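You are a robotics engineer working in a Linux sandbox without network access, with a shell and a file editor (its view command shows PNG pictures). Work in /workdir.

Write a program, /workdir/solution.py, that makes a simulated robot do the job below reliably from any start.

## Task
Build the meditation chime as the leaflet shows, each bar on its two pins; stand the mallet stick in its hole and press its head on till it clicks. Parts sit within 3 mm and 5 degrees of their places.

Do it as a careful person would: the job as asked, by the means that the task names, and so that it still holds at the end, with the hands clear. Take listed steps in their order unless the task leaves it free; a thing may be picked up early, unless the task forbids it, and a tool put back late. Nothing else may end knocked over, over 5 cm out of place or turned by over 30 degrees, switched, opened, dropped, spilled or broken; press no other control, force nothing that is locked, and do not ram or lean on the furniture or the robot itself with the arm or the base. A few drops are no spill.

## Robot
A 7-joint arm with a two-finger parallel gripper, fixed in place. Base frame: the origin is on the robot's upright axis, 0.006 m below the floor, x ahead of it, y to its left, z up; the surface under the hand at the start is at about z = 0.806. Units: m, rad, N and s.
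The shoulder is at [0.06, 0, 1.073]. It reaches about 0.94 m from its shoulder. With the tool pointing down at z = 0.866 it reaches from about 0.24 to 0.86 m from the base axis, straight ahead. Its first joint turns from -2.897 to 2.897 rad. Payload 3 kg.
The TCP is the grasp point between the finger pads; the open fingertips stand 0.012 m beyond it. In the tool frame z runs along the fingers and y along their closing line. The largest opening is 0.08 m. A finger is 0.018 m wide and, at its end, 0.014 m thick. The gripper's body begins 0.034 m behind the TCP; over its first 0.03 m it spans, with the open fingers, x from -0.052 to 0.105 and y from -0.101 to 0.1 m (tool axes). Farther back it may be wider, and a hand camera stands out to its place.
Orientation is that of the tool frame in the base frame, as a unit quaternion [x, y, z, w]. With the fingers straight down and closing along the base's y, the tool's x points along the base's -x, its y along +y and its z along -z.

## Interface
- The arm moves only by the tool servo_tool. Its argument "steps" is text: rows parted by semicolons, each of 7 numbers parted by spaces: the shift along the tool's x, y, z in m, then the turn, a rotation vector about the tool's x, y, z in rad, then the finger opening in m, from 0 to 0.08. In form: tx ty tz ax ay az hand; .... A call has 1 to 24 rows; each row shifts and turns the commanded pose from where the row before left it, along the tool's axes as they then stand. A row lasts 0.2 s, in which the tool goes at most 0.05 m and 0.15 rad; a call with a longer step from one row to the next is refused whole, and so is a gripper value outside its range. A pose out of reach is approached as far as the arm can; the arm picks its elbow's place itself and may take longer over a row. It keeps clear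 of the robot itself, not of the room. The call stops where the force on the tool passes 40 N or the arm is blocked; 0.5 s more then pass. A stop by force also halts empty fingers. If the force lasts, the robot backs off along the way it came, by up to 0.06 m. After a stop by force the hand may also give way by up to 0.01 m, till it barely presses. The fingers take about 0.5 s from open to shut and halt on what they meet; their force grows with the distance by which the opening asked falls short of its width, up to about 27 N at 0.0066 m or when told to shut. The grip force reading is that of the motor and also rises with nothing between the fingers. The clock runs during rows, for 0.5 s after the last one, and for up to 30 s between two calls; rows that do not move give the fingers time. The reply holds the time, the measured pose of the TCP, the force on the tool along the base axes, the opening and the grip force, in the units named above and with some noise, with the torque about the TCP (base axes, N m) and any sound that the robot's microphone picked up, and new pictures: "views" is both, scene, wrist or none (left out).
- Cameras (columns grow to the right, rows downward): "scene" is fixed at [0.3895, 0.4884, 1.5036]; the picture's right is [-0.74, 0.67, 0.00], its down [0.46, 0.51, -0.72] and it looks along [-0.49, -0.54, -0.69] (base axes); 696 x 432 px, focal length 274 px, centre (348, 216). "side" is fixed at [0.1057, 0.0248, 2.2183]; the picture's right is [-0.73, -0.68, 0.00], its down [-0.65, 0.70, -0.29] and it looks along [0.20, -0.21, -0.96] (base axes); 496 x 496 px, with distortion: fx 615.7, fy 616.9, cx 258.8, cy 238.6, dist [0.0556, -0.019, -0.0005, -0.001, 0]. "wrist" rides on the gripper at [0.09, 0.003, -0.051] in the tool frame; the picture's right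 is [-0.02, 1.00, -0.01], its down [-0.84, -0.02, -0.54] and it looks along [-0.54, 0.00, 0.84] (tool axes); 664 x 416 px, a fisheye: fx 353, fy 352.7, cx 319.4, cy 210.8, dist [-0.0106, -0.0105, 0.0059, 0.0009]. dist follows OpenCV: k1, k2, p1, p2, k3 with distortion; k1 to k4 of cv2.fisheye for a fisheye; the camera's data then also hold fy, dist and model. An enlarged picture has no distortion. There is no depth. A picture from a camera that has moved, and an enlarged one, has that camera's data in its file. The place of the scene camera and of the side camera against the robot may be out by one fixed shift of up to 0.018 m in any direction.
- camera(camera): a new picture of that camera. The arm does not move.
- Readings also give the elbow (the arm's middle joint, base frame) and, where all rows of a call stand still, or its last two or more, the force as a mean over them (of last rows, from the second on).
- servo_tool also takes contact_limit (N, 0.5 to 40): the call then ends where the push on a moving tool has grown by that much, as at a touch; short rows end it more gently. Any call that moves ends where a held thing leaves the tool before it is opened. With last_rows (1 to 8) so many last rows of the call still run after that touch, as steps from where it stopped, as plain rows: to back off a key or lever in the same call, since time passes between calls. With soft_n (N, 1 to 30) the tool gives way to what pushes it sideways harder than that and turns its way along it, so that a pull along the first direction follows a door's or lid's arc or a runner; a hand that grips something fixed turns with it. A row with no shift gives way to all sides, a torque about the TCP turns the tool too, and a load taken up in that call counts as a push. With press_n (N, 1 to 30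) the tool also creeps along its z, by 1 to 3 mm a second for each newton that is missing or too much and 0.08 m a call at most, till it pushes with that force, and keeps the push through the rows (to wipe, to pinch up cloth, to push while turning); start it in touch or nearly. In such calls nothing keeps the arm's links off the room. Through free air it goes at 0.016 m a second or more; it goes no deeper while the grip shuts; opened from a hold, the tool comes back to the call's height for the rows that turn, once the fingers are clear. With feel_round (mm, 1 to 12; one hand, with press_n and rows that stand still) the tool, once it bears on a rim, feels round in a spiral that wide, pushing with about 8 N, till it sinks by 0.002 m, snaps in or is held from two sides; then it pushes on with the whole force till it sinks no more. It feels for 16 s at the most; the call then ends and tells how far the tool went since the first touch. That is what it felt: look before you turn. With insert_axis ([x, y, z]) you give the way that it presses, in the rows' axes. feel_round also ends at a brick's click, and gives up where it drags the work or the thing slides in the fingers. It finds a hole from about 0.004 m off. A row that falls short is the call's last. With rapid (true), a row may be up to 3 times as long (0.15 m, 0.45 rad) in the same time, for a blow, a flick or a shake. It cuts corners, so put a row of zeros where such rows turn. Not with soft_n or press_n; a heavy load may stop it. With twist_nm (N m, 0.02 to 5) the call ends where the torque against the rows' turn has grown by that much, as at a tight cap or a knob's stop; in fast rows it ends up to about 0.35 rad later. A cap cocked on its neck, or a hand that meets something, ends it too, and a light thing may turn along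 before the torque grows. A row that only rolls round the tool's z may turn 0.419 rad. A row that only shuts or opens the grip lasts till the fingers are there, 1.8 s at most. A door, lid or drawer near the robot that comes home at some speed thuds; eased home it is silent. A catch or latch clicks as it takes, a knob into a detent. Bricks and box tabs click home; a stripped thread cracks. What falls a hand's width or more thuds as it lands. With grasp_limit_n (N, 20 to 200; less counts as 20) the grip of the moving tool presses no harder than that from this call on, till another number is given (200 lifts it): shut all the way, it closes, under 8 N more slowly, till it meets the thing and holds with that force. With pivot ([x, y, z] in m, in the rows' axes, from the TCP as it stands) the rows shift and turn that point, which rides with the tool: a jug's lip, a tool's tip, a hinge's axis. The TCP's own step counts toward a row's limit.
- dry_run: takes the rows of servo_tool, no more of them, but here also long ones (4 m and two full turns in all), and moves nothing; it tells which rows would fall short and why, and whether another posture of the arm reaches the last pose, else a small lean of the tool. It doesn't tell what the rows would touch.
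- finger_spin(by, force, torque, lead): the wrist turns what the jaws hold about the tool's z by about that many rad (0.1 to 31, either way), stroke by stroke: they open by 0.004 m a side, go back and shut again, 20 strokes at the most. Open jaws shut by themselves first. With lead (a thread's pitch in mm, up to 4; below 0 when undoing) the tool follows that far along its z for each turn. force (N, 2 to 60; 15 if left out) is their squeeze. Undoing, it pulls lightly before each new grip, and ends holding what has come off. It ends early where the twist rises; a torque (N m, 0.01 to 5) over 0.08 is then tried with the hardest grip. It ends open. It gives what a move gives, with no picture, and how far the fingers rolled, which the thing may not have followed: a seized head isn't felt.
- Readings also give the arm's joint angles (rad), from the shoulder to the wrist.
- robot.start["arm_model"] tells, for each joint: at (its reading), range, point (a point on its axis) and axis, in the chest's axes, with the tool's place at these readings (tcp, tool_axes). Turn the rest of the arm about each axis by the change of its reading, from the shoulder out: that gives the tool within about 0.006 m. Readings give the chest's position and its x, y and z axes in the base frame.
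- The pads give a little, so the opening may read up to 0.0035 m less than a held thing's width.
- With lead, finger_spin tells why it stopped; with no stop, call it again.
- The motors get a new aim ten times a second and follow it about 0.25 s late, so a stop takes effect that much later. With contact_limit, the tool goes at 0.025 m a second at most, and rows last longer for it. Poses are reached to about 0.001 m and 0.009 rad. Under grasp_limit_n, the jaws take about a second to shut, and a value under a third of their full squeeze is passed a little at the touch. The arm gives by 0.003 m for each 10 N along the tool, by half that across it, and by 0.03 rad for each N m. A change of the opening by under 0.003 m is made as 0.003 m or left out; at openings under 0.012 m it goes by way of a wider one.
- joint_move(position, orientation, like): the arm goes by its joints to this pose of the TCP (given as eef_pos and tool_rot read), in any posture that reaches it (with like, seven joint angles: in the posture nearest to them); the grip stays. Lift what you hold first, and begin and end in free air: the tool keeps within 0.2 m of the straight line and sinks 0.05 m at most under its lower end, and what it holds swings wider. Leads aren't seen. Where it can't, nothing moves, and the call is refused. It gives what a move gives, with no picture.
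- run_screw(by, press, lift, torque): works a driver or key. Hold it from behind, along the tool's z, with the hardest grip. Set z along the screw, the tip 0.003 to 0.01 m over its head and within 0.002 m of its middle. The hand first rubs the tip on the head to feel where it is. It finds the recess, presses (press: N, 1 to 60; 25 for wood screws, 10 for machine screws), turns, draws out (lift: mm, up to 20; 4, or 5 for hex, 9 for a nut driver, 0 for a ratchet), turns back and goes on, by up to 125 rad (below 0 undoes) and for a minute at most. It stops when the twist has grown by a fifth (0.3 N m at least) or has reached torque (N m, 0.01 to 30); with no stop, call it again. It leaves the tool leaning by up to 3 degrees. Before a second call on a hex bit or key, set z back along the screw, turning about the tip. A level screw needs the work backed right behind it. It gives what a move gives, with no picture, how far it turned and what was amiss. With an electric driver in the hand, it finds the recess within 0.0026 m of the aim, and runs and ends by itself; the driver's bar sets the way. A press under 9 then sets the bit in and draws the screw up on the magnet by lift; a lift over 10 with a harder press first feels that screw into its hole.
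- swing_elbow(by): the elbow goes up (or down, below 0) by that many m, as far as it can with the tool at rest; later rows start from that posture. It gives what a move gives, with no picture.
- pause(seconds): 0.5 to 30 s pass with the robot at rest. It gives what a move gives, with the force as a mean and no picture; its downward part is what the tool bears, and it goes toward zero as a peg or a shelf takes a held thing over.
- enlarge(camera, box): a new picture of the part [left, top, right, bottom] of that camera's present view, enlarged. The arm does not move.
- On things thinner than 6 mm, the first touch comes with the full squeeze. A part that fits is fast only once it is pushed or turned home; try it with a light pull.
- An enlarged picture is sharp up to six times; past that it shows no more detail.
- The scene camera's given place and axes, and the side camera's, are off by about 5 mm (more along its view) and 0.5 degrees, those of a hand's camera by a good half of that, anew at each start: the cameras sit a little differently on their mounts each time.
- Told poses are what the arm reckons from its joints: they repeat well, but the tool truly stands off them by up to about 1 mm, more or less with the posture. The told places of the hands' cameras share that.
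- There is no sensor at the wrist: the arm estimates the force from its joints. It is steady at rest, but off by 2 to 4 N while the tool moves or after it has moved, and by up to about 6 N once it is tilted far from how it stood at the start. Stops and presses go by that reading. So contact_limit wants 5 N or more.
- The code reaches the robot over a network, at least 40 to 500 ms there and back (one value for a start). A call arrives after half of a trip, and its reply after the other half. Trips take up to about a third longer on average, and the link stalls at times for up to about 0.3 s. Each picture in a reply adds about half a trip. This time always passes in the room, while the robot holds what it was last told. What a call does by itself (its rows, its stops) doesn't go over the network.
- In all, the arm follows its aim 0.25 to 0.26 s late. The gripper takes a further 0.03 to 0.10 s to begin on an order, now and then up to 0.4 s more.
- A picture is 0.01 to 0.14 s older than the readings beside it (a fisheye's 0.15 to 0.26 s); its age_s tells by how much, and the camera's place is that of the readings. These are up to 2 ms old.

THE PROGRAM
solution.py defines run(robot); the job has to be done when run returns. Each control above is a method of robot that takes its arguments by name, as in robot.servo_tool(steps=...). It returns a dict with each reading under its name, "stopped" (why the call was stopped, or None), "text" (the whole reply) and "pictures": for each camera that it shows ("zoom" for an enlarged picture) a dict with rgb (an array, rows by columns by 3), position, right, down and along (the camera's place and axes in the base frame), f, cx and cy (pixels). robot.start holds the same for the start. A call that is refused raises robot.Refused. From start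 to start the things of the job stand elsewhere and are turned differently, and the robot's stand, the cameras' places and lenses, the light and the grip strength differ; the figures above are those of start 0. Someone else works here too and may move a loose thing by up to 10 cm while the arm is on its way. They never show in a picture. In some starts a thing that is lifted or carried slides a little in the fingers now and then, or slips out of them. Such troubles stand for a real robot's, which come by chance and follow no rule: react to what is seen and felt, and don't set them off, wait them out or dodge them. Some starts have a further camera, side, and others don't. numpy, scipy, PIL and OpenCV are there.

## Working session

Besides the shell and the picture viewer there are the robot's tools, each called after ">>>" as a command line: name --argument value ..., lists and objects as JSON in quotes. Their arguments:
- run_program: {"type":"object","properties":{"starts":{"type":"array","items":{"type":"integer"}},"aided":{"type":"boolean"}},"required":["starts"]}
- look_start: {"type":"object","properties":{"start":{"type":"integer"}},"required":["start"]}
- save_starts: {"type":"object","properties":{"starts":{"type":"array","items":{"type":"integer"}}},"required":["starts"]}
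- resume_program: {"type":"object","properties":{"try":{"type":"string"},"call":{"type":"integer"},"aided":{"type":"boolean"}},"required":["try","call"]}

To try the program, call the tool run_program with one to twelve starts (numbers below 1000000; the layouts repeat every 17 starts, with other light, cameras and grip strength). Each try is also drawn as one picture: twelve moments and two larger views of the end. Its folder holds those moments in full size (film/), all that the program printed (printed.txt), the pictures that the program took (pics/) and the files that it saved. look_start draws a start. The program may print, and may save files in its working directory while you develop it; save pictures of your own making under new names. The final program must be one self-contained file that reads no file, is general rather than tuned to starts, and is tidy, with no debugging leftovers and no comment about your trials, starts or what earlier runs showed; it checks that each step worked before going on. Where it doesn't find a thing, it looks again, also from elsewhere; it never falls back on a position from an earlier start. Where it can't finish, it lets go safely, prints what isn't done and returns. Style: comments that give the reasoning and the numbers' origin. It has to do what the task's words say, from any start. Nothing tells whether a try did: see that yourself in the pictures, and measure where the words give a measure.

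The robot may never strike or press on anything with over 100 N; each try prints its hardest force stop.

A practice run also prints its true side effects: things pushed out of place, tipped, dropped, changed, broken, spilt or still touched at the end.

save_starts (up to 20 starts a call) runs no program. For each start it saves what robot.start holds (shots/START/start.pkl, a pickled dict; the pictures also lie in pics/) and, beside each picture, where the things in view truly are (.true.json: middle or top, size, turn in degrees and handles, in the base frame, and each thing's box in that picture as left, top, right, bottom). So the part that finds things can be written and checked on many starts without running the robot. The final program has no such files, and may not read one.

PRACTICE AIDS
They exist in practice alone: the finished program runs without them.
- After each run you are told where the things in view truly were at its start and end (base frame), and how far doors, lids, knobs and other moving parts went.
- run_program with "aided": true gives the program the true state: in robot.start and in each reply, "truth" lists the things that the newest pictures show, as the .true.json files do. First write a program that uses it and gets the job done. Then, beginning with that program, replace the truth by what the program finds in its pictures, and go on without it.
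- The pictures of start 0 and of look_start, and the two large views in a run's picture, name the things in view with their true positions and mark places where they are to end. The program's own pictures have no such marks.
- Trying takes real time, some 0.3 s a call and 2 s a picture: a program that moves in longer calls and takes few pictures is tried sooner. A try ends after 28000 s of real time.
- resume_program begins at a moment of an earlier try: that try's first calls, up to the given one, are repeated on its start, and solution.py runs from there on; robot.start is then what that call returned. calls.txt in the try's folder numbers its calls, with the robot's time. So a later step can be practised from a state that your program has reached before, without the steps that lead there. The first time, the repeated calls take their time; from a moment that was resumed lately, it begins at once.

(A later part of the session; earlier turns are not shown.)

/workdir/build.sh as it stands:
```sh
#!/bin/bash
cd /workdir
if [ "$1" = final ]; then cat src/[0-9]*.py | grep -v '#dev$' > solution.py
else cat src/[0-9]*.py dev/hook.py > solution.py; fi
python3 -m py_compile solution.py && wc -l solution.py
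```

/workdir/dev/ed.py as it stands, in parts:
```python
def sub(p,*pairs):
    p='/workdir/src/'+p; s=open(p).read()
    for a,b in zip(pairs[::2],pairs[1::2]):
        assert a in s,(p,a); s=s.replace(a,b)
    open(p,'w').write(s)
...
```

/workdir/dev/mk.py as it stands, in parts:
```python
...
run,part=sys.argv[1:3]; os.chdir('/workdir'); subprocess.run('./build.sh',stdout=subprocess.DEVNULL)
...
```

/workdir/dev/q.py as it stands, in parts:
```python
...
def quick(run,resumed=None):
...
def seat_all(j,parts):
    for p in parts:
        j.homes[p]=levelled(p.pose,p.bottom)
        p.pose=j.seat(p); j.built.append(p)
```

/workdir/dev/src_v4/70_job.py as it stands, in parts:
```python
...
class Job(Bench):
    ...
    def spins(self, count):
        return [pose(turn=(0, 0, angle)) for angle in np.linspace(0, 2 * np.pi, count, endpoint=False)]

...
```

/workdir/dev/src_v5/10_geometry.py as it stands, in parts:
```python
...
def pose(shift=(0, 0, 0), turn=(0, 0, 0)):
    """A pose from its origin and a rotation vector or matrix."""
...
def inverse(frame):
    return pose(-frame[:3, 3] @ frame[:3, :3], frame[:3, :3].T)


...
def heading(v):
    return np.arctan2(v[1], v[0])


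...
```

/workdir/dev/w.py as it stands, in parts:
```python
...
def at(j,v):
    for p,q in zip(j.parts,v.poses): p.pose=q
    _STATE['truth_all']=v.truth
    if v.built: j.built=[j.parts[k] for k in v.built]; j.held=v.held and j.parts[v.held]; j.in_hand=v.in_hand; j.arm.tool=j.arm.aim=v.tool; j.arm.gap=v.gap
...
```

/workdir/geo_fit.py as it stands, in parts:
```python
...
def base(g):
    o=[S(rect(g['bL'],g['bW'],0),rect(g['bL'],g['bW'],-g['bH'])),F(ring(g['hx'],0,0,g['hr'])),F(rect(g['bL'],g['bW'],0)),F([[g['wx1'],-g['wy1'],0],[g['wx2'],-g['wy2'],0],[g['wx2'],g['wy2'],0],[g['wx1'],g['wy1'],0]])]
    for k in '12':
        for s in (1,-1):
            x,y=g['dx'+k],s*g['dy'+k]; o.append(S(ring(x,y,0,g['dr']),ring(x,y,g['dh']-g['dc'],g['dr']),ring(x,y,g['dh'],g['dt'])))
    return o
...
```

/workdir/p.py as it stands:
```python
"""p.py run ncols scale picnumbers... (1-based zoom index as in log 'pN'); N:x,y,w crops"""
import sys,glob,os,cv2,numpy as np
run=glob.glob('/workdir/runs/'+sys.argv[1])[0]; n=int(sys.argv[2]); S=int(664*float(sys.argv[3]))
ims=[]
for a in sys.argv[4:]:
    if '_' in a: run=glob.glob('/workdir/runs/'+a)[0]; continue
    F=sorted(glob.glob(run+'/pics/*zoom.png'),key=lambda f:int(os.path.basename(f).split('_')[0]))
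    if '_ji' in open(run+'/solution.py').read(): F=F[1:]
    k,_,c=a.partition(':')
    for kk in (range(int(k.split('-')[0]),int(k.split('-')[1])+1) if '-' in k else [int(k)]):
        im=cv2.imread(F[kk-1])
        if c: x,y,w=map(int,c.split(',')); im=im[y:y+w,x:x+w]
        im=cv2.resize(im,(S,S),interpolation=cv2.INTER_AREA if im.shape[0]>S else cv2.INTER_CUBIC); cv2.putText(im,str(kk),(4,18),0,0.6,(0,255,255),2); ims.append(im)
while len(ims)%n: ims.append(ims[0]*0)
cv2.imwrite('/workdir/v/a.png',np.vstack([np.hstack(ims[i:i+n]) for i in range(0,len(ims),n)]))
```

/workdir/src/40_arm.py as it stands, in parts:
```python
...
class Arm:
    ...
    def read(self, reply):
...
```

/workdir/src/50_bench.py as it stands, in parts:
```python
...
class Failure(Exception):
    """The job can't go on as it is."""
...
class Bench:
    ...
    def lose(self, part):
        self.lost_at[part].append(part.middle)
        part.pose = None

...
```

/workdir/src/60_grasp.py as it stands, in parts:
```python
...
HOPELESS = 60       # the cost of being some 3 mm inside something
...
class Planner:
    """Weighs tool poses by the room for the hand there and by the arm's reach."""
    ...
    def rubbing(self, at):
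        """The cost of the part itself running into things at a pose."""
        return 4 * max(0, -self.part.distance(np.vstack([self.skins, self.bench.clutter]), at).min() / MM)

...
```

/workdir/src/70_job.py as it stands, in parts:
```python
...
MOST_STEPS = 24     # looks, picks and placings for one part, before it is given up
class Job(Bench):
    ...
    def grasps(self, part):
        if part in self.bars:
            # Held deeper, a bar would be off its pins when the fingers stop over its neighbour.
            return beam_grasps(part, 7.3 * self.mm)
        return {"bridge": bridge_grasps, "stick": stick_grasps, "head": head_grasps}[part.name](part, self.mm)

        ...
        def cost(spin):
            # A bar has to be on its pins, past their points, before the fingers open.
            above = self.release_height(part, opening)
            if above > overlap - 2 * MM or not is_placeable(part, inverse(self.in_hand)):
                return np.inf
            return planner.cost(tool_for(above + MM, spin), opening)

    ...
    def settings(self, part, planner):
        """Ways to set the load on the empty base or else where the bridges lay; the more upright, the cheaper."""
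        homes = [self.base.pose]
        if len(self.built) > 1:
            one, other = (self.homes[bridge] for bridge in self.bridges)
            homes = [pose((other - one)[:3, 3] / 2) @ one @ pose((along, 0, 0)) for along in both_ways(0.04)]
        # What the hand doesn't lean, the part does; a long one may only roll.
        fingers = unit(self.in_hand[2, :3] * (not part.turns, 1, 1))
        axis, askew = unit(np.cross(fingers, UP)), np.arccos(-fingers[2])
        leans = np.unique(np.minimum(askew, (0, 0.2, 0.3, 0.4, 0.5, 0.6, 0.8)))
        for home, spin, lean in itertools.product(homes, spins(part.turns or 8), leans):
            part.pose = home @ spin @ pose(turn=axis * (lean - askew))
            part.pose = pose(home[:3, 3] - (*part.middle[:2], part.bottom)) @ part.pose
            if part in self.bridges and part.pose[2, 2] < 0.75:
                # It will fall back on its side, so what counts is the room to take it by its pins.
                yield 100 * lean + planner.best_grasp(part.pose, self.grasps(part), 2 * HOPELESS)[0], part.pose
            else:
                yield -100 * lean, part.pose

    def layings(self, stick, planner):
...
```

```bash
cd /workdir && ./P 036_start209 100 130 | grep -v "travel at" | cut -c1-150 | head -70; cat src/60_grasp.py
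```

```text
p100 refit white bar 0.91 [0.4 -3.7 2.3 288.1 -0.5 -3.6] 
p100 plan 8.96 1.71 [-0.0 14.7 -4.0] [0.0 -57.3 -0.0] -140.35 21.99
p101 refit white bar 0.93 [-0.3 0.0 0.2 19.1 0.8 -1.2] 
p101 plan 12.33 1.71 [-0.0 14.7 -4.0] [0.0 -57.3 -0.0] -140.33 21.99
p102 refit white bar 0.96 [0.2 0.5 -0.2 -2.3 -0.5 0.4] 
p102 at grasp [-0.2 -0.4 -0.0 -0.8 -0.5 -0.1] [1.0 -0.9 2.2] 22.10
p102 gripped 7.30 7.99 31.90 [1.1 -0.8 2.4]
p102 place cost inf
p102 lay down -16.14 [0.0 9.6 3.0]
p105 refit white bar 0.90 [-0.0 -3.1 2.7 292.6 2.3 -6.6] 
p105 plan 10.27 1.71 [-0.0 14.7 -4.0] [0.0 -57.3 -0.0] -140.08 21.99
p106 refit white bar 0.91 [-0.2 -0.1 0.5 10.8 -2.4 4.4] 
p106 plan 12.18 1.71 [-0.0 14.7 -4.0] [0.0 -57.3 -0.0] -140.25 21.99
p107 refit white bar 0.95 [0.3 0.5 -0.1 -2.1 -0.1 -0.1] 
p107 at grasp [-0.3 0.5 0.3 -2.2 -0.5 -3.9] [0.5 0.4 2.9] 22.40
p107 gripped 7.30 7.99 31.90 [0.7 0.3 2.9]
p107 place cost inf
p107 lay down -16.20 [0.0 9.6 3.0]
p110 refit white bar 0.94 [-0.0 -3.4 3.2 284.8 -2.4 -0.4] 
p110 plan 8.76 1.71 [-0.0 14.7 -4.0] [0.0 -57.3 -0.0] -140.13 21.99
p111 refit white bar 0.90 [-0.3 0.1 0.4 18.8 0.3 0.0] 
p111 plan 11.91 1.71 [-0.0 14.7 -4.0] [0.0 -57.3 -0.0] -140.14 21.99
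p112 refit white bar 0.97 [0.4 0.3 -0.6 0.6 0.3 -0.6] 
p112 at grasp [0.5 0.0 -0.2 4.0 -0.7 -1.8] [0.7 0.2 2.2] 21.80
p112 gripped 7.30 7.99 32.00 [0.8 0.3 2.2]
p112 place cost inf
p112 lay down -15.84 [0.0 9.6 3.0]
p115 refit white bar 0.91 [-0.2 -3.3 2.9 286.5 -1.5 -1.0] 
p115 plan 9.62 1.71 [-0.0 14.7 -4.0] [0.0 -57.3 -0.0] -140.36 21.99
p115 off aim [-0.4 -1.7 -0.8 2.4 0.9 -3.6]
p116 refit white bar 0.92 [-0.2 0.0 -0.1 19.0 0.4 -0.2] 
p116 plan 12.91 1.71 [-0.0 14.7 -4.0] [0.0 -57.3 -0.0] -140.35 21.99
p117 refit white bar 0.91 [0.1 0.5 -0.1 -2.7 -0.3 0.7] 
p117 at grasp [0.3 -0.4 0.2 -0.9 -2.8 3.7] [0.5 -0.5 2.3] 21.80
p117 gripped 7.30 7.99 32.10 [0.7 -0.3 2.3]
p117 place cost inf
p117 lay down -15.86 [0.0 9.6 3.0]
p120 refit white bar 0.90 [0.2 -3.3 2.9 284.1 -0.4 1.2] 
p120 plan 9.70 1.71 [-0.0 14.7 -4.0] [0.0 -57.3 -0.0] -140.27 21.99
p121 refit white bar 0.92 [-0.2 0.2 0.3 14.1 0.1 0.4] 
p121 plan 11.85 1.71 [-0.0 14.7 -4.0] [0.0 -57.3 -0.0] -140.29 21.99
p122 refit white bar 0.94 [-0.0 0.3 -0.2 3.3 0.3 -0.1] 
p122 at grasp [0.2 0.2 0.4 0.7 -2.0 -1.5] [2.0 0.2 1.4] 22.10
p122 gripped 7.30 7.99 31.90 [2.2 0.3 1.4]
p122 place cost inf
p122 lay down -15.92 [0.0 9.6 3.0]
p125 refit white bar 0.93 [2.4 -1.6 -1.5 813.1 19.0 -50.2] 
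p125 plan 34.50 24.90 [-0.0 11.0 -10.2] [0.0 -49.9 28.2] -138.39 25.80
p126 refit white bar 0.85 [-2.3 0.9 -0.4 -16.2 -1.6 47.2] 
p126 plan 31.33 24.15 [-0.0 11.2 -10.1] [0.0 -50.3 27.4] -140.01 25.67
p127 refit white bar 0.66 [-2.2 0.6 -1.3 102.9 0.7 3.9] 
p127 SETBACK the white bar isn't where it was
p130 refit white bar 0.44 [-0.1 1.0 3.3 -63.8 56.1 -12.5] 
p130     white bar 0.57 0.44 [13.9 158.7 -12.5] [-0.6 -0.6 10.0]
p130 refit white bar 0.40 [1.5 6.1 14.4 -22.1 -0.6 12.3] 
p130     white bar 0.53 0.40 [29.9 152.2 -1.5] [0.0 -0.2 10.0]
p130 refit white bar 0.40 [-0.1 5.6 13.1 -59.6 10.5 12.6] 
p130     white bar 0.50 0.40 [-5.1 155.6 -2.7] [-0.1 -0.6 10.0]
p130 spotted white bar 1.25 False
p130 refit white bar 1.00 [0.2 3.1 -3.3 13.7 5.2 -2.2] 
p130     white bar 0.74 1.00 [14.2 159.3 -19.7] [-0.0 10.0 -0.1]
p130 refit white bar 1.00 [-0.8 -10.0 1.0 14.2 5.2 -2.2] 
p130     white bar 0.73 1.00 [14.2 159.3 -19.6] [-0.0 10.0 -0.1]
p130 refit white bar 1.00 [-4.5 -29.1 8.3 15.1 5.7 -0.8] 
p130     white bar 0.71 1.00 [14.2 159.2 -19.5] [-0.0 10.0 -0.2]
p130 refit white bar 0.91 [-5.1 -39.5 -15.5 351.5 22.3 43.1] 
p130     white bar 0.69 0.91 [16.1 156.6 -2.7] [0.5 9.4 -3.4]
p130 refit white bar 0.90 [13.3 -40.3 -16.4 352.1 22.5 43.1] 
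p130     white bar 0.68 0.90 [16.0 157.0 -3.5] [0.5 9.4 -3.4]
p130 refit white bar 0.78 [-6.9 -30.0 -13.4 508.1 -28.8 15.6] 
# ---------------------------------------------------------------------------
# Choosing a grasp. Costs are in points: 1 is about 4 mm off a bar's middle or 2 degrees
# of lean, 12 is a likely touch. The grasps of a part come cheapest first.
# ---------------------------------------------------------------------------

Grasp = collections.namedtuple("Grasp", "cost hold width opening")  # hold: the tool in the part's frame
Slide = collections.namedtuple("Slide", "touch way")                # the tool on the part, and its shift
HOPELESS = 60       # the cost of being some 3 mm inside something
MOST_LEAN = 1.15    # rad; with the hand leaning farther, the wrist's joints come near their ends


def closeness(gap, wanted):
    return 12 * (max(0, 1 - gap / wanted) + max(0, -gap))


def by_fingertips(tip, yaw, pitch=0.0):
    """The tool pose with the middle between the fingertips at a point."""
    return backed(tool_pose(tip, yaw, pitch), FINGERTIP)


def fingertips(opening, thickness=14.3):
    """The outer corners of the fingertips in the tool frame."""
    return plate(-9, 9, -opening / 2 / MM - thickness, opening / 2 / MM + thickness, 12) * MM


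def withdrawn(tool, height):
    """The way out of a grasp: along the fingers for the first 2 cm, then straight up."""
    return raised(backed(tool, min(height, 0.02) / max(-tool[2, 2], 0.65)), max(height - 0.02, 0))


def off_the_floor(hold, opening, part, floor=None):
    """The hold, raised till the fingertips just clear what the part lies on."""
    lowest = carry(part.pose @ hold, fingertips(opening))[:, 2].min()
    return pose(part.pose[2, :3] * max(0, (floor or part.bottom) + 0.7 * MM - lowest)) @ hold


def is_placeable(part, hold):
    """Whether a part can be seated as it is held; gripped low, too little of the stick shows to tell its tilt."""
    square = abs(hold[1, 1]) > np.cos(0.25) if part.turns else hold[2, 3] > -60 * MM
    return square and -hold[2, 2] > np.cos(MOST_LEAN)


def beam_grasps(part, depth):
    """Across a bar or a bridge, best at the middle, where its weight doesn't turn it."""
    slope = np.arctan2(part.pose[2, 1], part.pose[2, 2])
    quarters = round(slope / (np.pi / 2))
    length, width, height = part.extent[[0, 2, 1] if quarters % 2 else [0, 1, 2]]
    body = pose(part.centre, (-quarters * np.pi / 2, 0, 0))
    # The pads turn a part square only from a small roll; one that leans is also tried level.
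    rolls = np.array([0, 1, -1, 2, -2]) * min(height / width, 1) / 6.5
    level = quarters * np.pi / 2 - slope
    rolls = np.r_[rolls, level + rolls[:3]] if abs(level) > rolls.max() else rolls
    # The spare opening, and how far off the middle: a finger may have to pass close to one side.
    plays = ((14, 0), (8, 0), (5, 0), (10, 3), (10, -3), (10, 4), (10, -4))
    options = itertools.product(both_ways(0.125, 0.25, 0.4), (0, np.pi), both_ways(0.15, 0.3, 0.5, 0.75), rolls, plays)
    costed = [(abs(along) * length / MM / 4 + 30 * abs(pitch) + 45 * abs(roll) + 12 / (play / 2 - abs(aside)),
               along, yaw, pitch, roll, play, aside) for along, yaw, pitch, roll, (play, aside) in options]
    for cost, along, yaw, pitch, roll, play, aside in sorted(costed):
        opening = width + play * MM + abs(roll) * depth
        tip = (along * length, aside * MM, height / 2 - depth - abs(roll) * width / 2)
        hold = off_the_floor(body @ pose(turn=(roll, 0, 0)) @ by_fingertips(tip, yaw, pitch), opening, part)
        bite = height / 2 - carry(inverse(body) @ hold, fingertips(width, 0))[:, 2]
        if min(bite[:2].max(), bite[2:].max()) > depth / 2:
            yield Grasp(cost, hold, width, opening)


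def point_grasps(part, point, width, yaws, plays, floor=None):
    """With a point of the part where the pads' grooves cross, 8 mm from their tips.

    The hand stays nearly level along its closing line and leans by 0.9 rad at most.
    """
    options = itertools.product(yaws, np.arange(-31, 32) * 0.1, plays)
    costed = [(30 * abs(pitch) + 8 / (play / 2 - abs(aside)) + abs(aside) / 2, yaw, pitch, play, aside)
              for yaw, pitch, (play, aside) in options]
    for cost, yaw, pitch, play, aside in sorted(costed):
        hold = by_fingertips(point, yaw, pitch) @ pose((0, aside * MM, 8 * MM))
        _, across, down = part.pose[2, :3] @ hold[:3, :3]
        if abs(across) < 0.15 and -down > np.cos(0.91):
            yield Grasp(cost, off_the_floor(hold, width + play * MM, part, floor), width, width + play * MM)


def round_about(part, count):
    """Yaws in a round part's frame, beginning with the one that is level however the part is tipped."""
    return heading(part.pose[2, :2]) + np.linspace(0, 2 * np.pi, count, endpoint=False)


def stick_grasps(stick, mm):
    """Best by the top end, which then shows above the pads and still ends 20 mm short of the palm."""
    grasps, plays = [], ((30, 0), (12, 0), (12, 4), (12, -4))
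    for down, radius in ((18, SHAFT_RADIUS), (45, SHAFT_RADIUS), (75, SHAFT_RADIUS), (120, SLEEVE_RADIUS)):
        point = -UP * down * MM
        # Lying, it offers so little to hold that the tips are aimed 2 mm too low, to be stopped by touch.
        floor = carry(stick.pose, point)[2] - (radius + 2 + 12 * abs(stick.pose[2, 2])) * MM
        for grasp in point_grasps(stick, point, 2 * radius * mm, round_about(stick, 12), plays, floor):
            # Outside the pads' groove it creeps round. If it has to be laid down and taken anew, any angle will do.
            cost = grasp.cost + 8 * (-grasp.hold[2, 2] < 0.999) if is_placeable(stick, grasp.hold) else 53
            grasps.append(grasp._replace(cost=cost + down / 10))
    return sorted(grasps, key=lambda grasp: grasp.cost)


def or_else(grasps, surcharge, makeshifts):
    makeshifts = (grasp._replace(cost=grasp.cost + surcharge) for grasp in makeshifts)
    return heapq.merge(grasps, makeshifts, key=lambda grasp: grasp.cost)


def bridge_grasps(bridge, mm):
    """The two middle pins offer a hold in a narrow gap, and only about their line can the hand right a bridge."""
    by_pins = point_grasps(bridge, UP * 14 * mm, (PITCH + 3.8) * mm, (np.pi / 2, -np.pi / 2), [(10, 0)])
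    deep, shallow = beam_grasps(bridge, 15 * mm), beam_grasps(bridge, 9 * mm)
    if bridge.pose[2, 2] > 0.7:
        return or_else(or_else(deep, 25, shallow), HOPELESS, by_pins)
    return or_else(by_pins, HOPELESS, shallow)


def head_grasps(head, mm):
    """Across the socket's axis. In a tight corner the hand stands off centre, and the nearer finger slides it over."""
    def across(ball, plays):
        return point_grasps(ball, (0, 0, 0), 2 * HEAD_RADIUS * mm, round_about(ball, 48), plays, head.bottom)

    close = [(16, 0)] + [(8 + 2 * abs(aside), aside) for aside in both_ways(2, 4)]
    grasps = or_else(across(head, close), HOPELESS, across(head, [(28, 10), (28, -10), (48, 20), (48, -20)]))
    if head.pose[2, 2] > 0.99:
        return grasps
    # A tipped head that can't be righted where it lies is first moved as it is.
    upright = copy.copy(head)
    upright.pose = pose(head.place)
    turn = inverse(head.pose) @ upright.pose
    as_it_is = (grasp._replace(hold=turn @ grasp.hold) for grasp in across(upright, close))
    return or_else(grasps, HOPELESS + 30 * np.arccos(turn[2, 2]), as_it_is)


class Planner:
    """Weighs tool poses by the room for the hand there and by the arm's reach."""

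    def __init__(self, bench, part):
        self.bench, self.arm, self.part = bench, bench.arm, part
        self.skins = np.vstack([bench.boards] + [other.skin() for other in bench.others(part)])
        self.own_skin = carry(inverse(part.pose), part.skin())
        self.coarse = np.vstack([self.skins, bench.clutter])[::5]
        self.body = make_hand(0, None, fingers=False)
        self.fingers = functools.lru_cache(None)(lambda opening: make_hand(opening, None, body=False))

    def strain(self, tool):
        """The cost of a nearly straight arm, which is inexact, of a far turn, and of a pose like a blocked one."""
        spare = self.arm.spare_reach(tool)
        turn = self.arm.to_polar(tool)[3] - self.arm.to_polar(self.arm.aim)[3]
        return np.inf if spare < 0 else max(0, 30 - spare / MM) / 2 + abs(turn) / 4 + 12 * self.bench.snagged(tool)

    def cost(self, tool, opening, limit=np.inf):
        """The strain, and the cost of coming close to things on the way in; counted only up to a limit."""
        cost = self.strain(tool)
        # The bench is known to 2 mm, but unmapped things up to 25 mm high may lie on it.
        lowest = carry(tool, self.body.corners)[:, 2].min()
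        cost += np.maximum(0, np.array([25, 2]) - (lowest - self.bench.level) / MM) @ (0.4, 10)
        if cost >= limit:
            return cost
        apart = abs(self.skins[:, 0] - tool[0, 3]), abs(self.skins[:, 1] - tool[1, 3])
        tall = self.skins[(np.maximum(*apart) < 0.17) & (self.skins[:, 2] > lowest - 0.01)]
        close, clutter = self.skins[np.maximum(*apart) < 0.06], self.bench.clutter
        # Modelled parts are known to 1 or 2 mm. The clutter's points scatter by 5 mm, so several
        # have to agree, and they leave out blank patches, so they count double.
        for piece, points, wanted in ((self.fingers(opening), close, 2), (self.body, tall, 6),
                                      (self.body, clutter, 24), (self.fingers(opening), clutter, 10)):
            if cost < limit and len(points):
                gaps = np.min([piece.distance(points, withdrawn(tool, up)) for up in (0, 0.02, 0.06)], axis=0)
                gap = (np.sort(gaps)[:8].mean() if points is clutter else gaps.min()) / MM
                cost += closeness(gap, wanted) * (2 if points is clutter else 1)
        return cost if cost >= limit else cost + closeness(self.arm.forearm_room(tool, self.coarse) / MM, 15)

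    def rubbing(self, at):
        """The cost of the part itself running into things at a pose."""
        return 4 * max(0, -self.part.distance(np.vstack([self.skins, self.bench.clutter]), at).min() / MM)

    def best_grasp(self, at, grasps, least):
        best = None
        for grasp in itertools.takewhile(lambda grasp: grasp.cost < least, grasps):
            tool = at @ grasp.hold
            cost = grasp.cost + self.cost(tool, grasp.opening, least - grasp.cost)
            if cost < least:
                cost += closeness(self.body.distance(self.own_skin, grasp.hold).min() / MM, 3)
                # The last look before the grasp shouldn't be barred by the chime.
                eye = (withdrawn(tool, 0.03) @ self.bench.camera.mount)[:3, 3]
                cost += 6 * any(other.hides(carry(at, [self.part.centre]), eye)[0] for other in self.bench.built)
            if cost < least:
                least, best = cost, grasp
        return least, best

    def best_slide(self, way, least):
        """How to set the shut fingertips on the part to draw it along that way."""
        part, best = self.part, None
        steps = [pose(way * share) for share in np.linspace(0, 1, int(np.linalg.norm(way) / 0.03) + 2)]
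        rubbing = max(self.rubbing(step @ part.pose) for step in steps) - self.rubbing(part.pose)
        # Turned a quarter, the tips wouldn't fit between a bridge's pins.
        yaws = np.arange(0, 6, np.pi / 2 if part in self.bench.bars else np.pi) + heading(part.pose[:3, 0])
        for pitch, aside, yaw in itertools.product(both_ways(0.3), both_ways(4), yaws):
            touch = by_fingertips(part.top + part.pose[:3, 1] * (1, 1, 0) * aside * MM, yaw, pitch)
            cost = rubbing + 20 * abs(pitch) + abs(aside) / 4
            if cost < least and cost + self.cost(touch, 0, least - cost) < least:
                cost += max(self.cost(step @ touch, 0, least - cost) for step in steps)
                if cost < least:
                    least, best = cost, Slide(touch, way)
        return least, best

    def plan(self, grasps):
        """The cheapest grasp, and the slide that has to make room for it first, if any."""
        part, slide = self.part, None
        grasps, spares = itertools.tee(grasps)
        least, best = self.best_grasp(part.pose, grasps, np.inf)
        # A ball would roll, the stick fall, and a part with a peg through it take the base along.
        slides = part.turns and self.rubbing(part.pose) < 10
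        plain = [grasp for grasp in itertools.takewhile(lambda grasp: grasp.cost < min(least, 30), spares)
                 if np.isclose(grasp.opening - grasp.width, 14 * MM)]
        shifts = itertools.product(both_ways(25, 50, 75, 100, 130), both_ways(6, 10, 15, 25, 40))
        for effort, along, aside in sorted((6 + abs(along) / 6 + abs(aside) / 4, along, aside) for along, aside in shifts)[1:]:
            way = carry(pose(turn=(0, 0, heading(part.pose[:3, 0]))), (along * MM, aside * MM, 0))
            # The bench ends not far in front of the base.
            if slides and effort < least and way @ self.bench.behind() > -30 * MM:
                cost, grasp = self.best_grasp(pose(way) @ part.pose, plain, least - effort)
                extra, found = self.best_slide(way, least - effort - cost) if grasp else (0, None)
                if found:
                    least, best, slide = effort + cost + extra, grasp, found
        if best is None:
            raise Setback(f"the {part.name} is out of reach")
        note("plan", least, best.cost, best.hold[:3, 3] * 1000, best.hold[:3, 2] * 57.3, self.arm.to_polar(part.pose @ best.hold)[3] * 57.3, best.opening * 1000, *(("DRAG", slide.way @ part.pose[:3, :3] * 1000) if slide else ()))  #dev
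        return best, slide
```

```bash
cd /workdir && python3 p.py 036_start209 4 0.45 90 92 94 95 99 100 120 125
```

```text
(no output)
```

View /workdir/v/a.png

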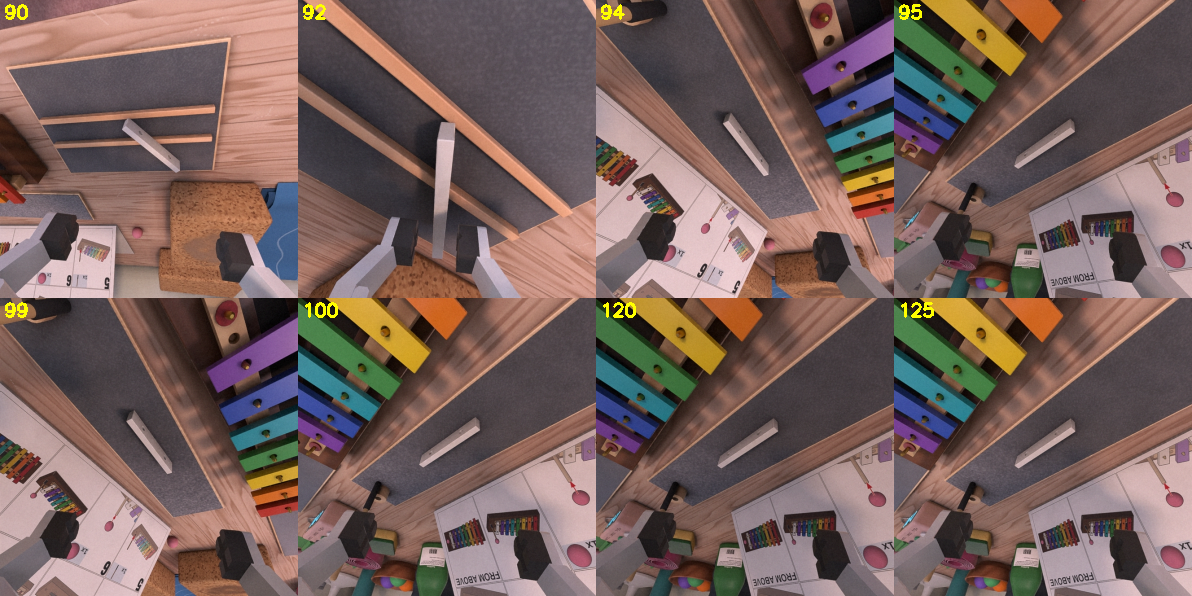

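```bash
cd /workdir && cat dev/mk.py dev/x_shift.py dev/q.py; cat dev/x_side.py
```

```text
"""mk.py RUN PART [x_file...] : build solution.py that resumes RUN where PART (stick|head|red|bridge) begins; prints the call"""
import sys,os,pickle,base64,zlib,re,subprocess
import numpy as np
run,part=sys.argv[1:3]; os.chdir('/workdir'); subprocess.run('./build.sh',stdout=subprocess.DEVNULL)
d=pickle.load(open(f'v/q_{run}.pkl','rb')); st,_=pickle.load(open(f'runs/{run}/calls.pkl','rb')); st['pictures']['wrist']['rgb']=np.zeros((416,664,3),np.uint8)
blob=base64.b64encode(zlib.compress(pickle.dumps((d,st)))).decode()
n={'bridge':0,'red':2,'white':9,'stick':10,'head':11}[part]
s=f'''
import base64,zlib
_D,_ST=pickle.loads(zlib.decompress(base64.b64decode("{blob}")))
_init=Job.__init__
def _ji(self,robot):
    now=robot.start; robot.start=_ST; _init(self,robot)
    self.arm.read(robot.servo_tool(steps="0 0 0 0 0 0 0.08")); self.arm.aim=self.arm.tool
def _sv(j):
    d=_D; j.resize(d['mm']/MM); j.level=d['level']; j.clutter=d['clutter']; j.boards=d['boards']; j.camera.mount_error=d['mount_error']
    for p,q in zip(j.parts,d['poses']): p.pose=q
    j.bridges.sort(key=lambda b: np.linalg.norm(b.place-j.base.place))
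    for p in [*j.bridges,*j.bars,j.stick][:{n}]:
        j.homes[p]=levelled(p.pose,p.bottom); p.pose=j.seat(p); j.built.append(p)
Job.__init__=_ji; Job.survey=_sv
'''
open('solution.py','a').write(s+''.join(open('dev/'+f).read() if f.endswith('.py') else f+'\n' for f in sys.argv[3:]))
print('call',re.search(r'c(\d+) \S+ \S+ ===== '+part,open(f'runs/{run}/log.txt').read())[1])

# shift the believed pose of the base / of a part, as if it had been moved
_in=Job.install; _DONE=set()
def _in2(self,part):
    k=part.name.split()[0]
    if part in self.built: return
    if k not in _DONE:
        _DONE.add(k)
        if k in BASE: x,y,a=BASE[k]; place_parts(self.built,self.base.pose@pose((x*MM,y*MM,0),(0,0,np.radians(a))))
        if k in LOOSE: x,y,a=LOOSE[k]; part.pose=part.pose@pose((x*MM,y*MM,0),(0,0,np.radians(a)))
    _in(self,part)
Job.install=_in2
BASE={'red':(20,-25,6),'yellow':(34,0,0),'teal':(6,-7,2),'white':(-60,50,20),'stick':(-34,0,0),'head':(10,45,-5)}
LOOSE={'orange':(60,20,20),'blue':(10,12,5),'stick':(50,40,0)}
MOST_STEPS=8
"""quick(run) -> job (current source, state after the survey; cached) and view(n) (lazy, 1-based)"""
exec(open('/workdir/dev/w.py').read())
def quick(run,resumed=None):
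    f=f'/workdir/v/q_{run}.pkl'; R='/workdir/runs/'+run
    if not os.path.exists(f):
        G={}; exec(compile(open(R+'/solution.py').read(),'sol','exec'),G)
        k=G['Job'](G['_Spy'](Replay(R))); k.survey()
        pickle.dump(dict(mm=k.mm,level=k.level,clutter=k.clutter,boards=k.boards,mount_error=k.camera.mount_error,poses=[p.pose for p in k.parts]),open(f,'wb'))
    d=pickle.load(open(f,'rb')); r=Replay(R); j=Job(r)
    j.resize(d['mm']/MM); j.level=d['level']; j.clutter=d['clutter']; j.boards=d['boards']; j.camera.mount_error=d['mount_error']
    for p,q in zip(j.parts,d['poses']): p.pose=q
    j.bridges.sort(key=lambda b: np.linalg.norm(b.place-j.base.place))
    if resumed: r=Replay('/workdir/runs/'+resumed)
    P=[None]; last=r.start
    for n,kw,x in r.C:
        if isinstance(x,str): continue
        if n=='enlarge': P.append((x,last))
        elif 'eef_pos' in x: last=x
    def view(n):
        x,l=P[n]; z=dict(x['pictures']['zoom'],rgb=cv2.imread(r.F[n-1])[...,::-1]); tool=pose(l['eef_pos'],Rotation.from_quat(l['tool_rot']).as_matrix())
        v=View(z,d['mount_error'],make_hand(l['finger_gap'],tool)); v.tool=tool; v.gap=l['finger_gap']; v.truth=x.get('truth'); v.n=n; return v
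    return j,view
def seat_all(j,parts):
    for p in parts:
        j.homes[p]=levelled(p.pose,p.bottom)
        p.pose=j.seat(p); j.built.append(p)

# tip the part out of a rolled hand, then let the program recover; ROUNDS times
def _build(self):
    R=np.random.default_rng(SEED); self.survey()
    for part in PARTS(self):
        if part in self.built: self.built.remove(part)
        try:
            while not self.held: self.pick(part)
            home=self.homes[part]; f=R.uniform(*SPAN); p=home[:3,3]*(1-f)+self.seat(part)[:3,3]*f; p[2]=self.level+HIGH
            at=pose(p,(0,0,heading(part.pose[:3,0])+R.uniform(-.25,.25)))
            self.travel(raised(at@inverse(self.in_hand),.03))
            self.move(at@pose(turn=(R.choice([-1,1])*ROLL,0,0))@inverse(self.in_hand),contact_limit=10)
            self.held=None; self.arm.grip(WIDE); self.lose(part); self.move(raised(at@inverse(self.in_hand),.06))
        except Setback as e: note('SETBACK',e)
        try: self.install(part)
        except Failure as e: note('FAILED',e); break
        self.lost_at.clear(); self.snags.clear()
Job.build=_build; MOST_STEPS=12; ROLL=.9; HIGH=.125; SPAN=(0,.6); SEED=0
```

```bash
cd /workdir && python3 - <<'E'
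import sys; sys.path.insert(0,'dev')
from ed import *
sub('70_job.py','''(0, 0.2, 0.3, 0.4, 0.5, 0.6, 0.8)))''','''(0, 0.2, 0.3, 0.4, 0.45, 0.5, 0.6, 0.8)))''',
'''itertools.product(homes, spins(part.turns or 8), leans):''','''itertools.product(homes, spins(2 if part in self.bridges else 8), leans):''',
'''                yield -100 * lean, part.pose
''','''                # A bar on its edge falls flat only from a lean of atan(8 / 20) on.
                yield -100 * lean + HOPELESS * (part in self.bars and abs(part.pose[2, 2]) < 0.42), part.pose
''')
E
./build.sh; cat > dev/ld.py <<'E'
exec(open('/workdir/dev/q.py').read())
import sys,time
for run in sys.argv[1:]:
  for k in (0,3,7):
    j,view=quick(run); seat_all(j,[*j.bridges,*j.bars[:k]]); b=j.bars[k]
    b.pose=b.pose@pose((0,0,.006),(np.pi/2,0,0)); g=next(iter(j.grasps(b))); j.held=b; j.in_hand=inverse(g.hold); j.arm.aim=b.pose@g.hold
    t=time.time(); P=Planner(j,b); o=[(c+P.cost(at@g.hold,.024)+3*P.rubbing(at),c,np.degrees(heading((inverse(j.base.pose)@at)[:3,0])),at[2,2]) for c,at in j.settings(b,P)]
    print(run,k,round(time.time()-t,1),[tuple(np.round(x,1).tolist()) for x in sorted(o)[:3]])
E
python3 dev/ld.py 036_start209 036_start204 036_start215 030_start113 030_start116 023_start22 2>&1 | tail -20
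```

```text
2116 solution.py
036_start209 0 1.6 [(-42.5, -50.0, 85.3, 0.5), (-41.9, -45.0, 85.3, 0.4), (-41.9, -45.0, 85.3, 0.4)]
036_start209 3 1.6 [(-41.8, -45.0, 85.3, 0.4), (-41.8, -45.0, 85.3, 0.4), (-41.0, -50.0, 85.3, 0.5)]
036_start209 7 1.5 [(-40.6, -45.0, -94.7, 0.4), (-39.2, -50.0, -94.7, 0.5), (-35.3, -50.0, 85.3, 0.5)]
036_start204 0 1.2 [(-41.0, -45.0, -138.0, 0.4), (-41.0, -45.0, -138.0, 0.4), (-40.7, -45.0, 177.0, 0.4)]
036_start204 3 1.3 [(-41.3, -45.0, -3.0, 0.4), (-40.7, -45.0, 132.0, 0.4), (-40.6, -45.0, 87.0, 0.4)]
036_start204 7 1.4 [(-41.3, -45.0, -138.0, 0.4), (-41.3, -45.0, -138.0, 0.4), (-41.0, -45.0, 177.0, 0.4)]
036_start215 0 1.5 [(-41.7, -45.0, 83.8, 0.4), (-41.6, -45.0, 83.8, 0.4), (-41.6, -45.0, 83.8, 0.4)]
036_start215 3 1.7 [(-41.6, -45.0, 83.8, 0.4), (-41.6, -45.0, 83.8, 0.4), (-36.7, -50.0, 83.8, 0.5)]
036_start215 7 1.8 [(-36.5, -45.0, -96.2, 0.4), (-34.6, -45.0, -96.2, 0.4), (-33.7, -45.0, 83.8, 0.4)]
030_start113 0 1.6 [(-42.5, -50.0, 83.8, 0.5), (-42.5, -50.0, 83.8, 0.5), (-41.9, -45.0, 83.8, 0.4)]
030_start113 3 1.6 [(-42.4, -50.0, 83.8, 0.5), (-41.9, -45.0, 83.8, 0.4), (-41.9, -45.0, 83.8, 0.4)]
030_start113 7 1.8 [(-41.3, -45.0, -96.2, 0.4), (-41.3, -45.0, -96.2, 0.4), (-40.6, -45.0, 38.8, 0.4)]
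030_start116 0 1.9 [(-43.0, -50.0, 10.1, 0.5), (-40.8, -45.0, 10.1, 0.4), (-40.0, -45.0, 55.1, 0.4)]
030_start116 3 2.1 [(-43.8, -50.0, 10.1, 0.5), (-41.6, -45.0, 10.1, 0.4), (-38.5, -45.0, 10.1, 0.4)]
030_start116 7 2.3 [(-43.5, -50.0, 10.1, 0.5), (-41.2, -45.0, 10.1, 0.4), (-38.2, -45.0, 10.1, 0.4)]
023_start22 0 1.7 [(-41.8, -45.0, 85.3, 0.4), (-41.8, -45.0, 85.3, 0.4), (-41.8, -45.0, 85.3, 0.4)]
023_start22 3 1.8 [(-41.7, -45.0, 85.3, 0.4), (-41.7, -45.0, 85.3, 0.4), (-41.3, -45.0, -94.7, 0.4)]
023_start22 7 1.9 [(-40.9, -45.0, -94.7, 0.4), (-38.6, -50.0, -94.7, 0.5), (-33.3, -45.0, 85.3, 0.4)]
```

```bash
cd /workdir; grep -E " p(88|89) " runs/036_start209/log.txt | tail -3 | cut -c1-80; cat > dev/x_lost.py <<'E'

_in=Job.install
def _in2(self,part):
    if part in self.built: return
    if part.name.startswith('white'): self.lose(part); _in(self,part); raise Failure('end of test')
Job.install=_in2; MOST_STEPS=8
E
python3 dev/mk.py 036_start209 white x_lost.py
```

```text
c310 p88 t534 spotted white bar 1.31 
c310 p88 t534 travel at 225.81
c312 p89 t556 travel at 184.55
call 292
```

>>> resume_program --try "036_start209" --call 310

```text
start 209: the program ran to its end; ended at 761 s after 106 calls; force stops 0; side effects: none; picture: runs/058_start209/film.png
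truly, at the start (base frame, m): chime base middle [0.411, 0.385, 0.82], turned -45.0 degrees; pin bridge middle [0.518, 0.459, 0.821], turned 131.0 degrees; pin bridge middle [0.554, 0.522, 0.821], turned 130.0 degrees; chime bar middle [0.169, 0.593, 0.816], turned 132.0 degrees; chime bar middle [0.08, 0.692, 0.816], turned 136.0 degrees; chime bar middle [0.595, 0.173, 0.816], turned 134.0 degrees; chime bar middle [0.678, 0.061, 0.816], turned -47.0 degrees; chime bar middle [0.554, 0.212, 0.816], turned 151.0 degrees; chime bar middle [0.64, 0.124, 0.816], turned 145.0 degrees; chime bar middle [0.206, 0.543, 0.816], turned 131.0 degrees; chime bar middle [0.147, 0.655, 0.816], turned -65.0 degrees; mallet stick middle [0.637, 0.351, 0.879], turned 18.0 degrees; mallet head middle [0.427, 0.801, 0.808], turned 95.0 degrees; bar board middle [0.155, 0.621, 0.804], turned -49.0 degrees
truly, at the end (base frame, m): chime base middle [0.411, 0.385, 0.82], turned -45.0 degrees; pin bridge middle [0.376, 0.369, 0.85], turned 138.0 degrees; pin bridge middle [0.427, 0.42, 0.85], turned 132.0 degrees; chime bar middle [0.317, 0.48, 0.857], turned 135.0 degrees; chime bar middle [0.34, 0.455, 0.857], turned 135.0 degrees; chime bar middle [0.365, 0.431, 0.857], turned 135.0 degrees; chime bar middle [0.39, 0.406, 0.857], turned -45.0 degrees; chime bar middle [0.414, 0.382, 0.857], turned 135.0 degrees; chime bar middle [0.438, 0.358, 0.857], turned 135.0 degrees; chime bar middle [0.462, 0.334, 0.857], turned 135.0 degrees; chime bar middle [0.486, 0.31, 0.857], turned 135.0 degrees; mallet stick middle [0.637, 0.351, 0.879], turned 18.0 degrees; mallet head middle [0.427, 0.801, 0.808], turned 95.0 degrees; bridge board middle [0.544, 0.491, 0.81], turned -51.0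 degrees; bar board middle [0.616, 0.127, 0.804], turned -47.0 degrees; add key middle [0.756, 0.229, 0.855], slid to -0.0 (shut 0.0, open 0.002)
truly, parts that move: middle bench drawer slides from 0 (shut) to 360 (open) mm: 0 at the start, 0 to 0 on the way, 0 at the end; add key slides from 0 (shut) to 2 (open) mm: -0 at the start, -0 to -0 on the way, -0 at the end; start key slides from 0 (shut) to 2 (open) mm: -0 at the start, -0 to -0 on the way, -0 at the end; mat spray trigger turns from 0 (shut) to 20 (open) degrees: -0 at the start, -0 to -0 on the way, -0 at the end; clear key slides from 0 (shut) to 2 (open) mm: -0 at the start, -0 to -0 on the way, -0 at the end
Stopped: end of test. Not in place: stick, head.
```

```bash
cd /workdir && ./S 058_start209; grep -E "lay down|SETBACK|place cost" runs/058_start209/log.txt; ./build.sh
```

```text
#058_start209
p0 white: whi? whi+ g2 layp7 !p12:white bar isn't whi? whi+ g2 layp19 g5 L =0.9
c20 p7 t570 place cost inf
c20 p7 t570 lay down -42.30 [-0.0 8.8 4.8]
c42 p12 t628 SETBACK the white bar isn't where it was
c67 p19 t678 place cost inf
c67 p19 t678 lay down -38.95 [0.0 8.8 4.8]
c94 p24 t744 place cost 0.08
2116 solution.py
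```

```bash
cd /workdir; ./P 058_start209 7 22 | grep -v "travel at" | grep -v "      white" | cut -c1-130 | head -40; python3 p.py 058_start209 4 0.45 7 8 9 10 11 12 20 22
```

```text
p7 refit white bar 0.99 [0.2 0.9 0.1 -5.0 0.5 -0.3] 
p7 at grasp [-0.5 -0.6 -0.3 -2.6 -3.5 -5.2] [1.1 0.9 1.9] 22.40
p7 gripped 6.90 7.99 33.10 [1.1 1.0 2.6]
p7 place cost inf
p7 lay down -42.30 [-0.0 8.8 4.8]
p7 off aim [1.9 0.1 0.6 1.5 -0.1 2.9]
p10 refit white bar 0.83 [-0.4 -6.2 1.0 93.0 -1.4 3.2] 
p10 plan 10.38 3.00 [-0.0 14.7 -4.0] [0.0 -57.3 -0.0] 126.87 15.99
p11 refit white bar 0.72 [0.7 1.9 4.1 165.7 -0.6 1.4] 
p11 plan 1.72 1.71 [-0.0 14.7 -4.0] [0.0 -57.3 -0.0] 126.43 21.99
p12 refit white bar 0.53 [-0.0 1.1 1.7 -99.4 0.7 3.4] 
p12 SETBACK the white bar isn't where it was
p15 refit white bar 0.50 [3.4 -8.5 -7.2 -106.7 -106.1 111.5] 
p15     white bar 0.44 0.50 [-150.9 283.3 -23.1] [1.0 -1.1 9.9]
p15 refit white bar 0.52 [0.9 -2.8 -4.7 108.9 -145.8 101.1] 
p15     white bar 0.42 0.52 [-46.8 273.8 -20.5] [1.5 1.0 9.8]
p15 refit white bar 0.48 [-3.2 6.0 10.6 -86.2 -18.2 34.3] 
p15     white bar 0.41 0.48 [-128.8 267.1 -5.3] [0.2 -0.9 10.0]
p15 spotted white bar 1.25 False
p15 refit white bar 0.99 [-0.5 1.6 0.5 -0.1 -5.8 -5.6] 
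p15     white bar 0.74 0.99 [-30.8 167.8 -21.3] [-0.1 10.0 0.0]
p15 refit white bar 0.99 [-0.5 -11.5 0.5 -0.2 -5.8 -5.7] 
p15     white bar 0.73 0.99 [-30.8 167.8 -21.3] [-0.1 10.0 0.0]
p15 refit white bar 0.99 [9.4 -30.7 1.2 -0.3 -5.9 -6.1] 
p15     white bar 0.70 0.99 [-30.8 167.8 -21.2] [-0.1 10.0 0.0]
p15 refit white bar 0.90 [10.1 -1.4 0.7 6.0 19.4 69.9] 
p15     white bar 0.69 0.90 [-30.6 172.0 -24.3] [0.7 10.0 -0.1]
p15 refit white bar 0.99 [15.1 -11.5 0.8 -0.3 -5.8 -5.8] 
p15     white bar 0.69 0.99 [-30.8 167.8 -21.3] [-0.1 10.0 0.0]
p15 refit white bar 0.99 [15.1 1.7 0.8 -0.2 -5.9 -6.7] 
p15     white bar 0.68 0.99 [-30.8 167.8 -21.2] [-0.1 10.0 0.0]
p15 refit white bar 0.91 [13.0 -14.6 0.5 6.3 19.4 68.5] 
p15     white bar 0.65 0.91 [-30.6 171.9 -24.3] [0.7 10.0 -0.1]
p15 refit white bar 0.85 [12.2 -21.4 1.7 3.4 -6.0 279.6] 
p15     white bar 0.64 0.85 [-31.5 155.0 -11.9] [2.8 9.6 -0.0]
p15 spotted white bar 1.27 
p17 refit white bar 0.98 [-1.3 1.6 0.3 2.3 0.8 5.4] 
p17 plan 1.92 1.71 [-0.0 14.7 -4.0] [0.0 -57.3 -0.0] -53.66 21.99
p18 refit white bar 0.98 [0.6 -0.3 -0.0 -4.0 -0.4 -0.5] 
p18 plan 1.71 1.71 [-0.0 14.7 -4.0] [0.0 -57.3 -0.0] -53.68 21.99
```

View /workdir/v/a.png

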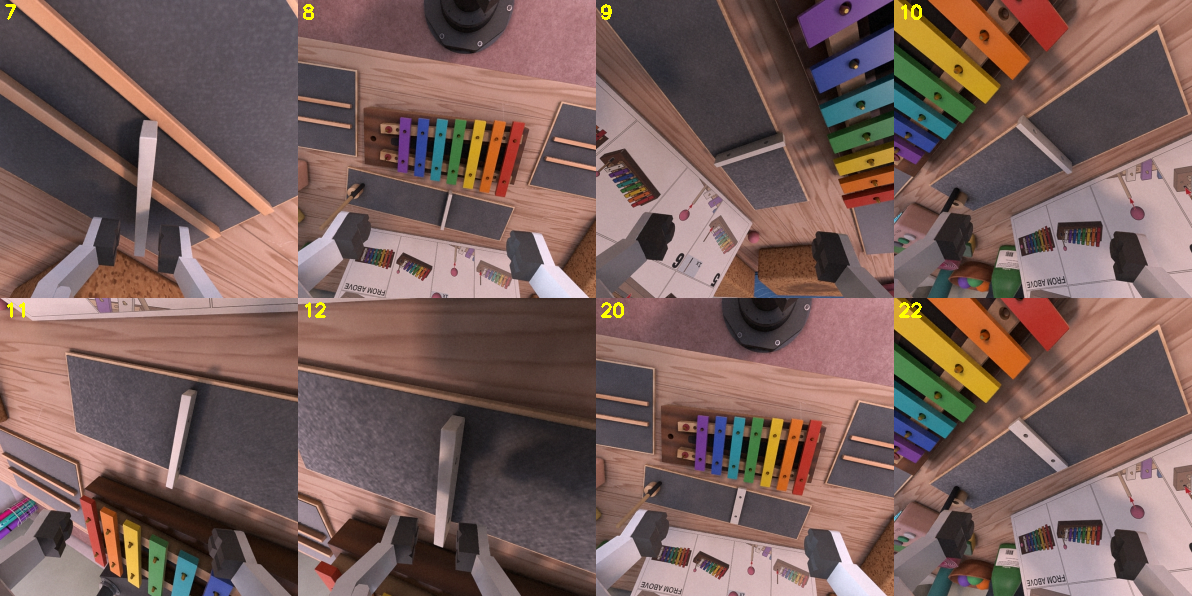

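```bash
cd /workdir; ./build.sh; rm -rf dev/src_v6; cp -r src dev/src_v6
```

```text
2116 solution.py
```

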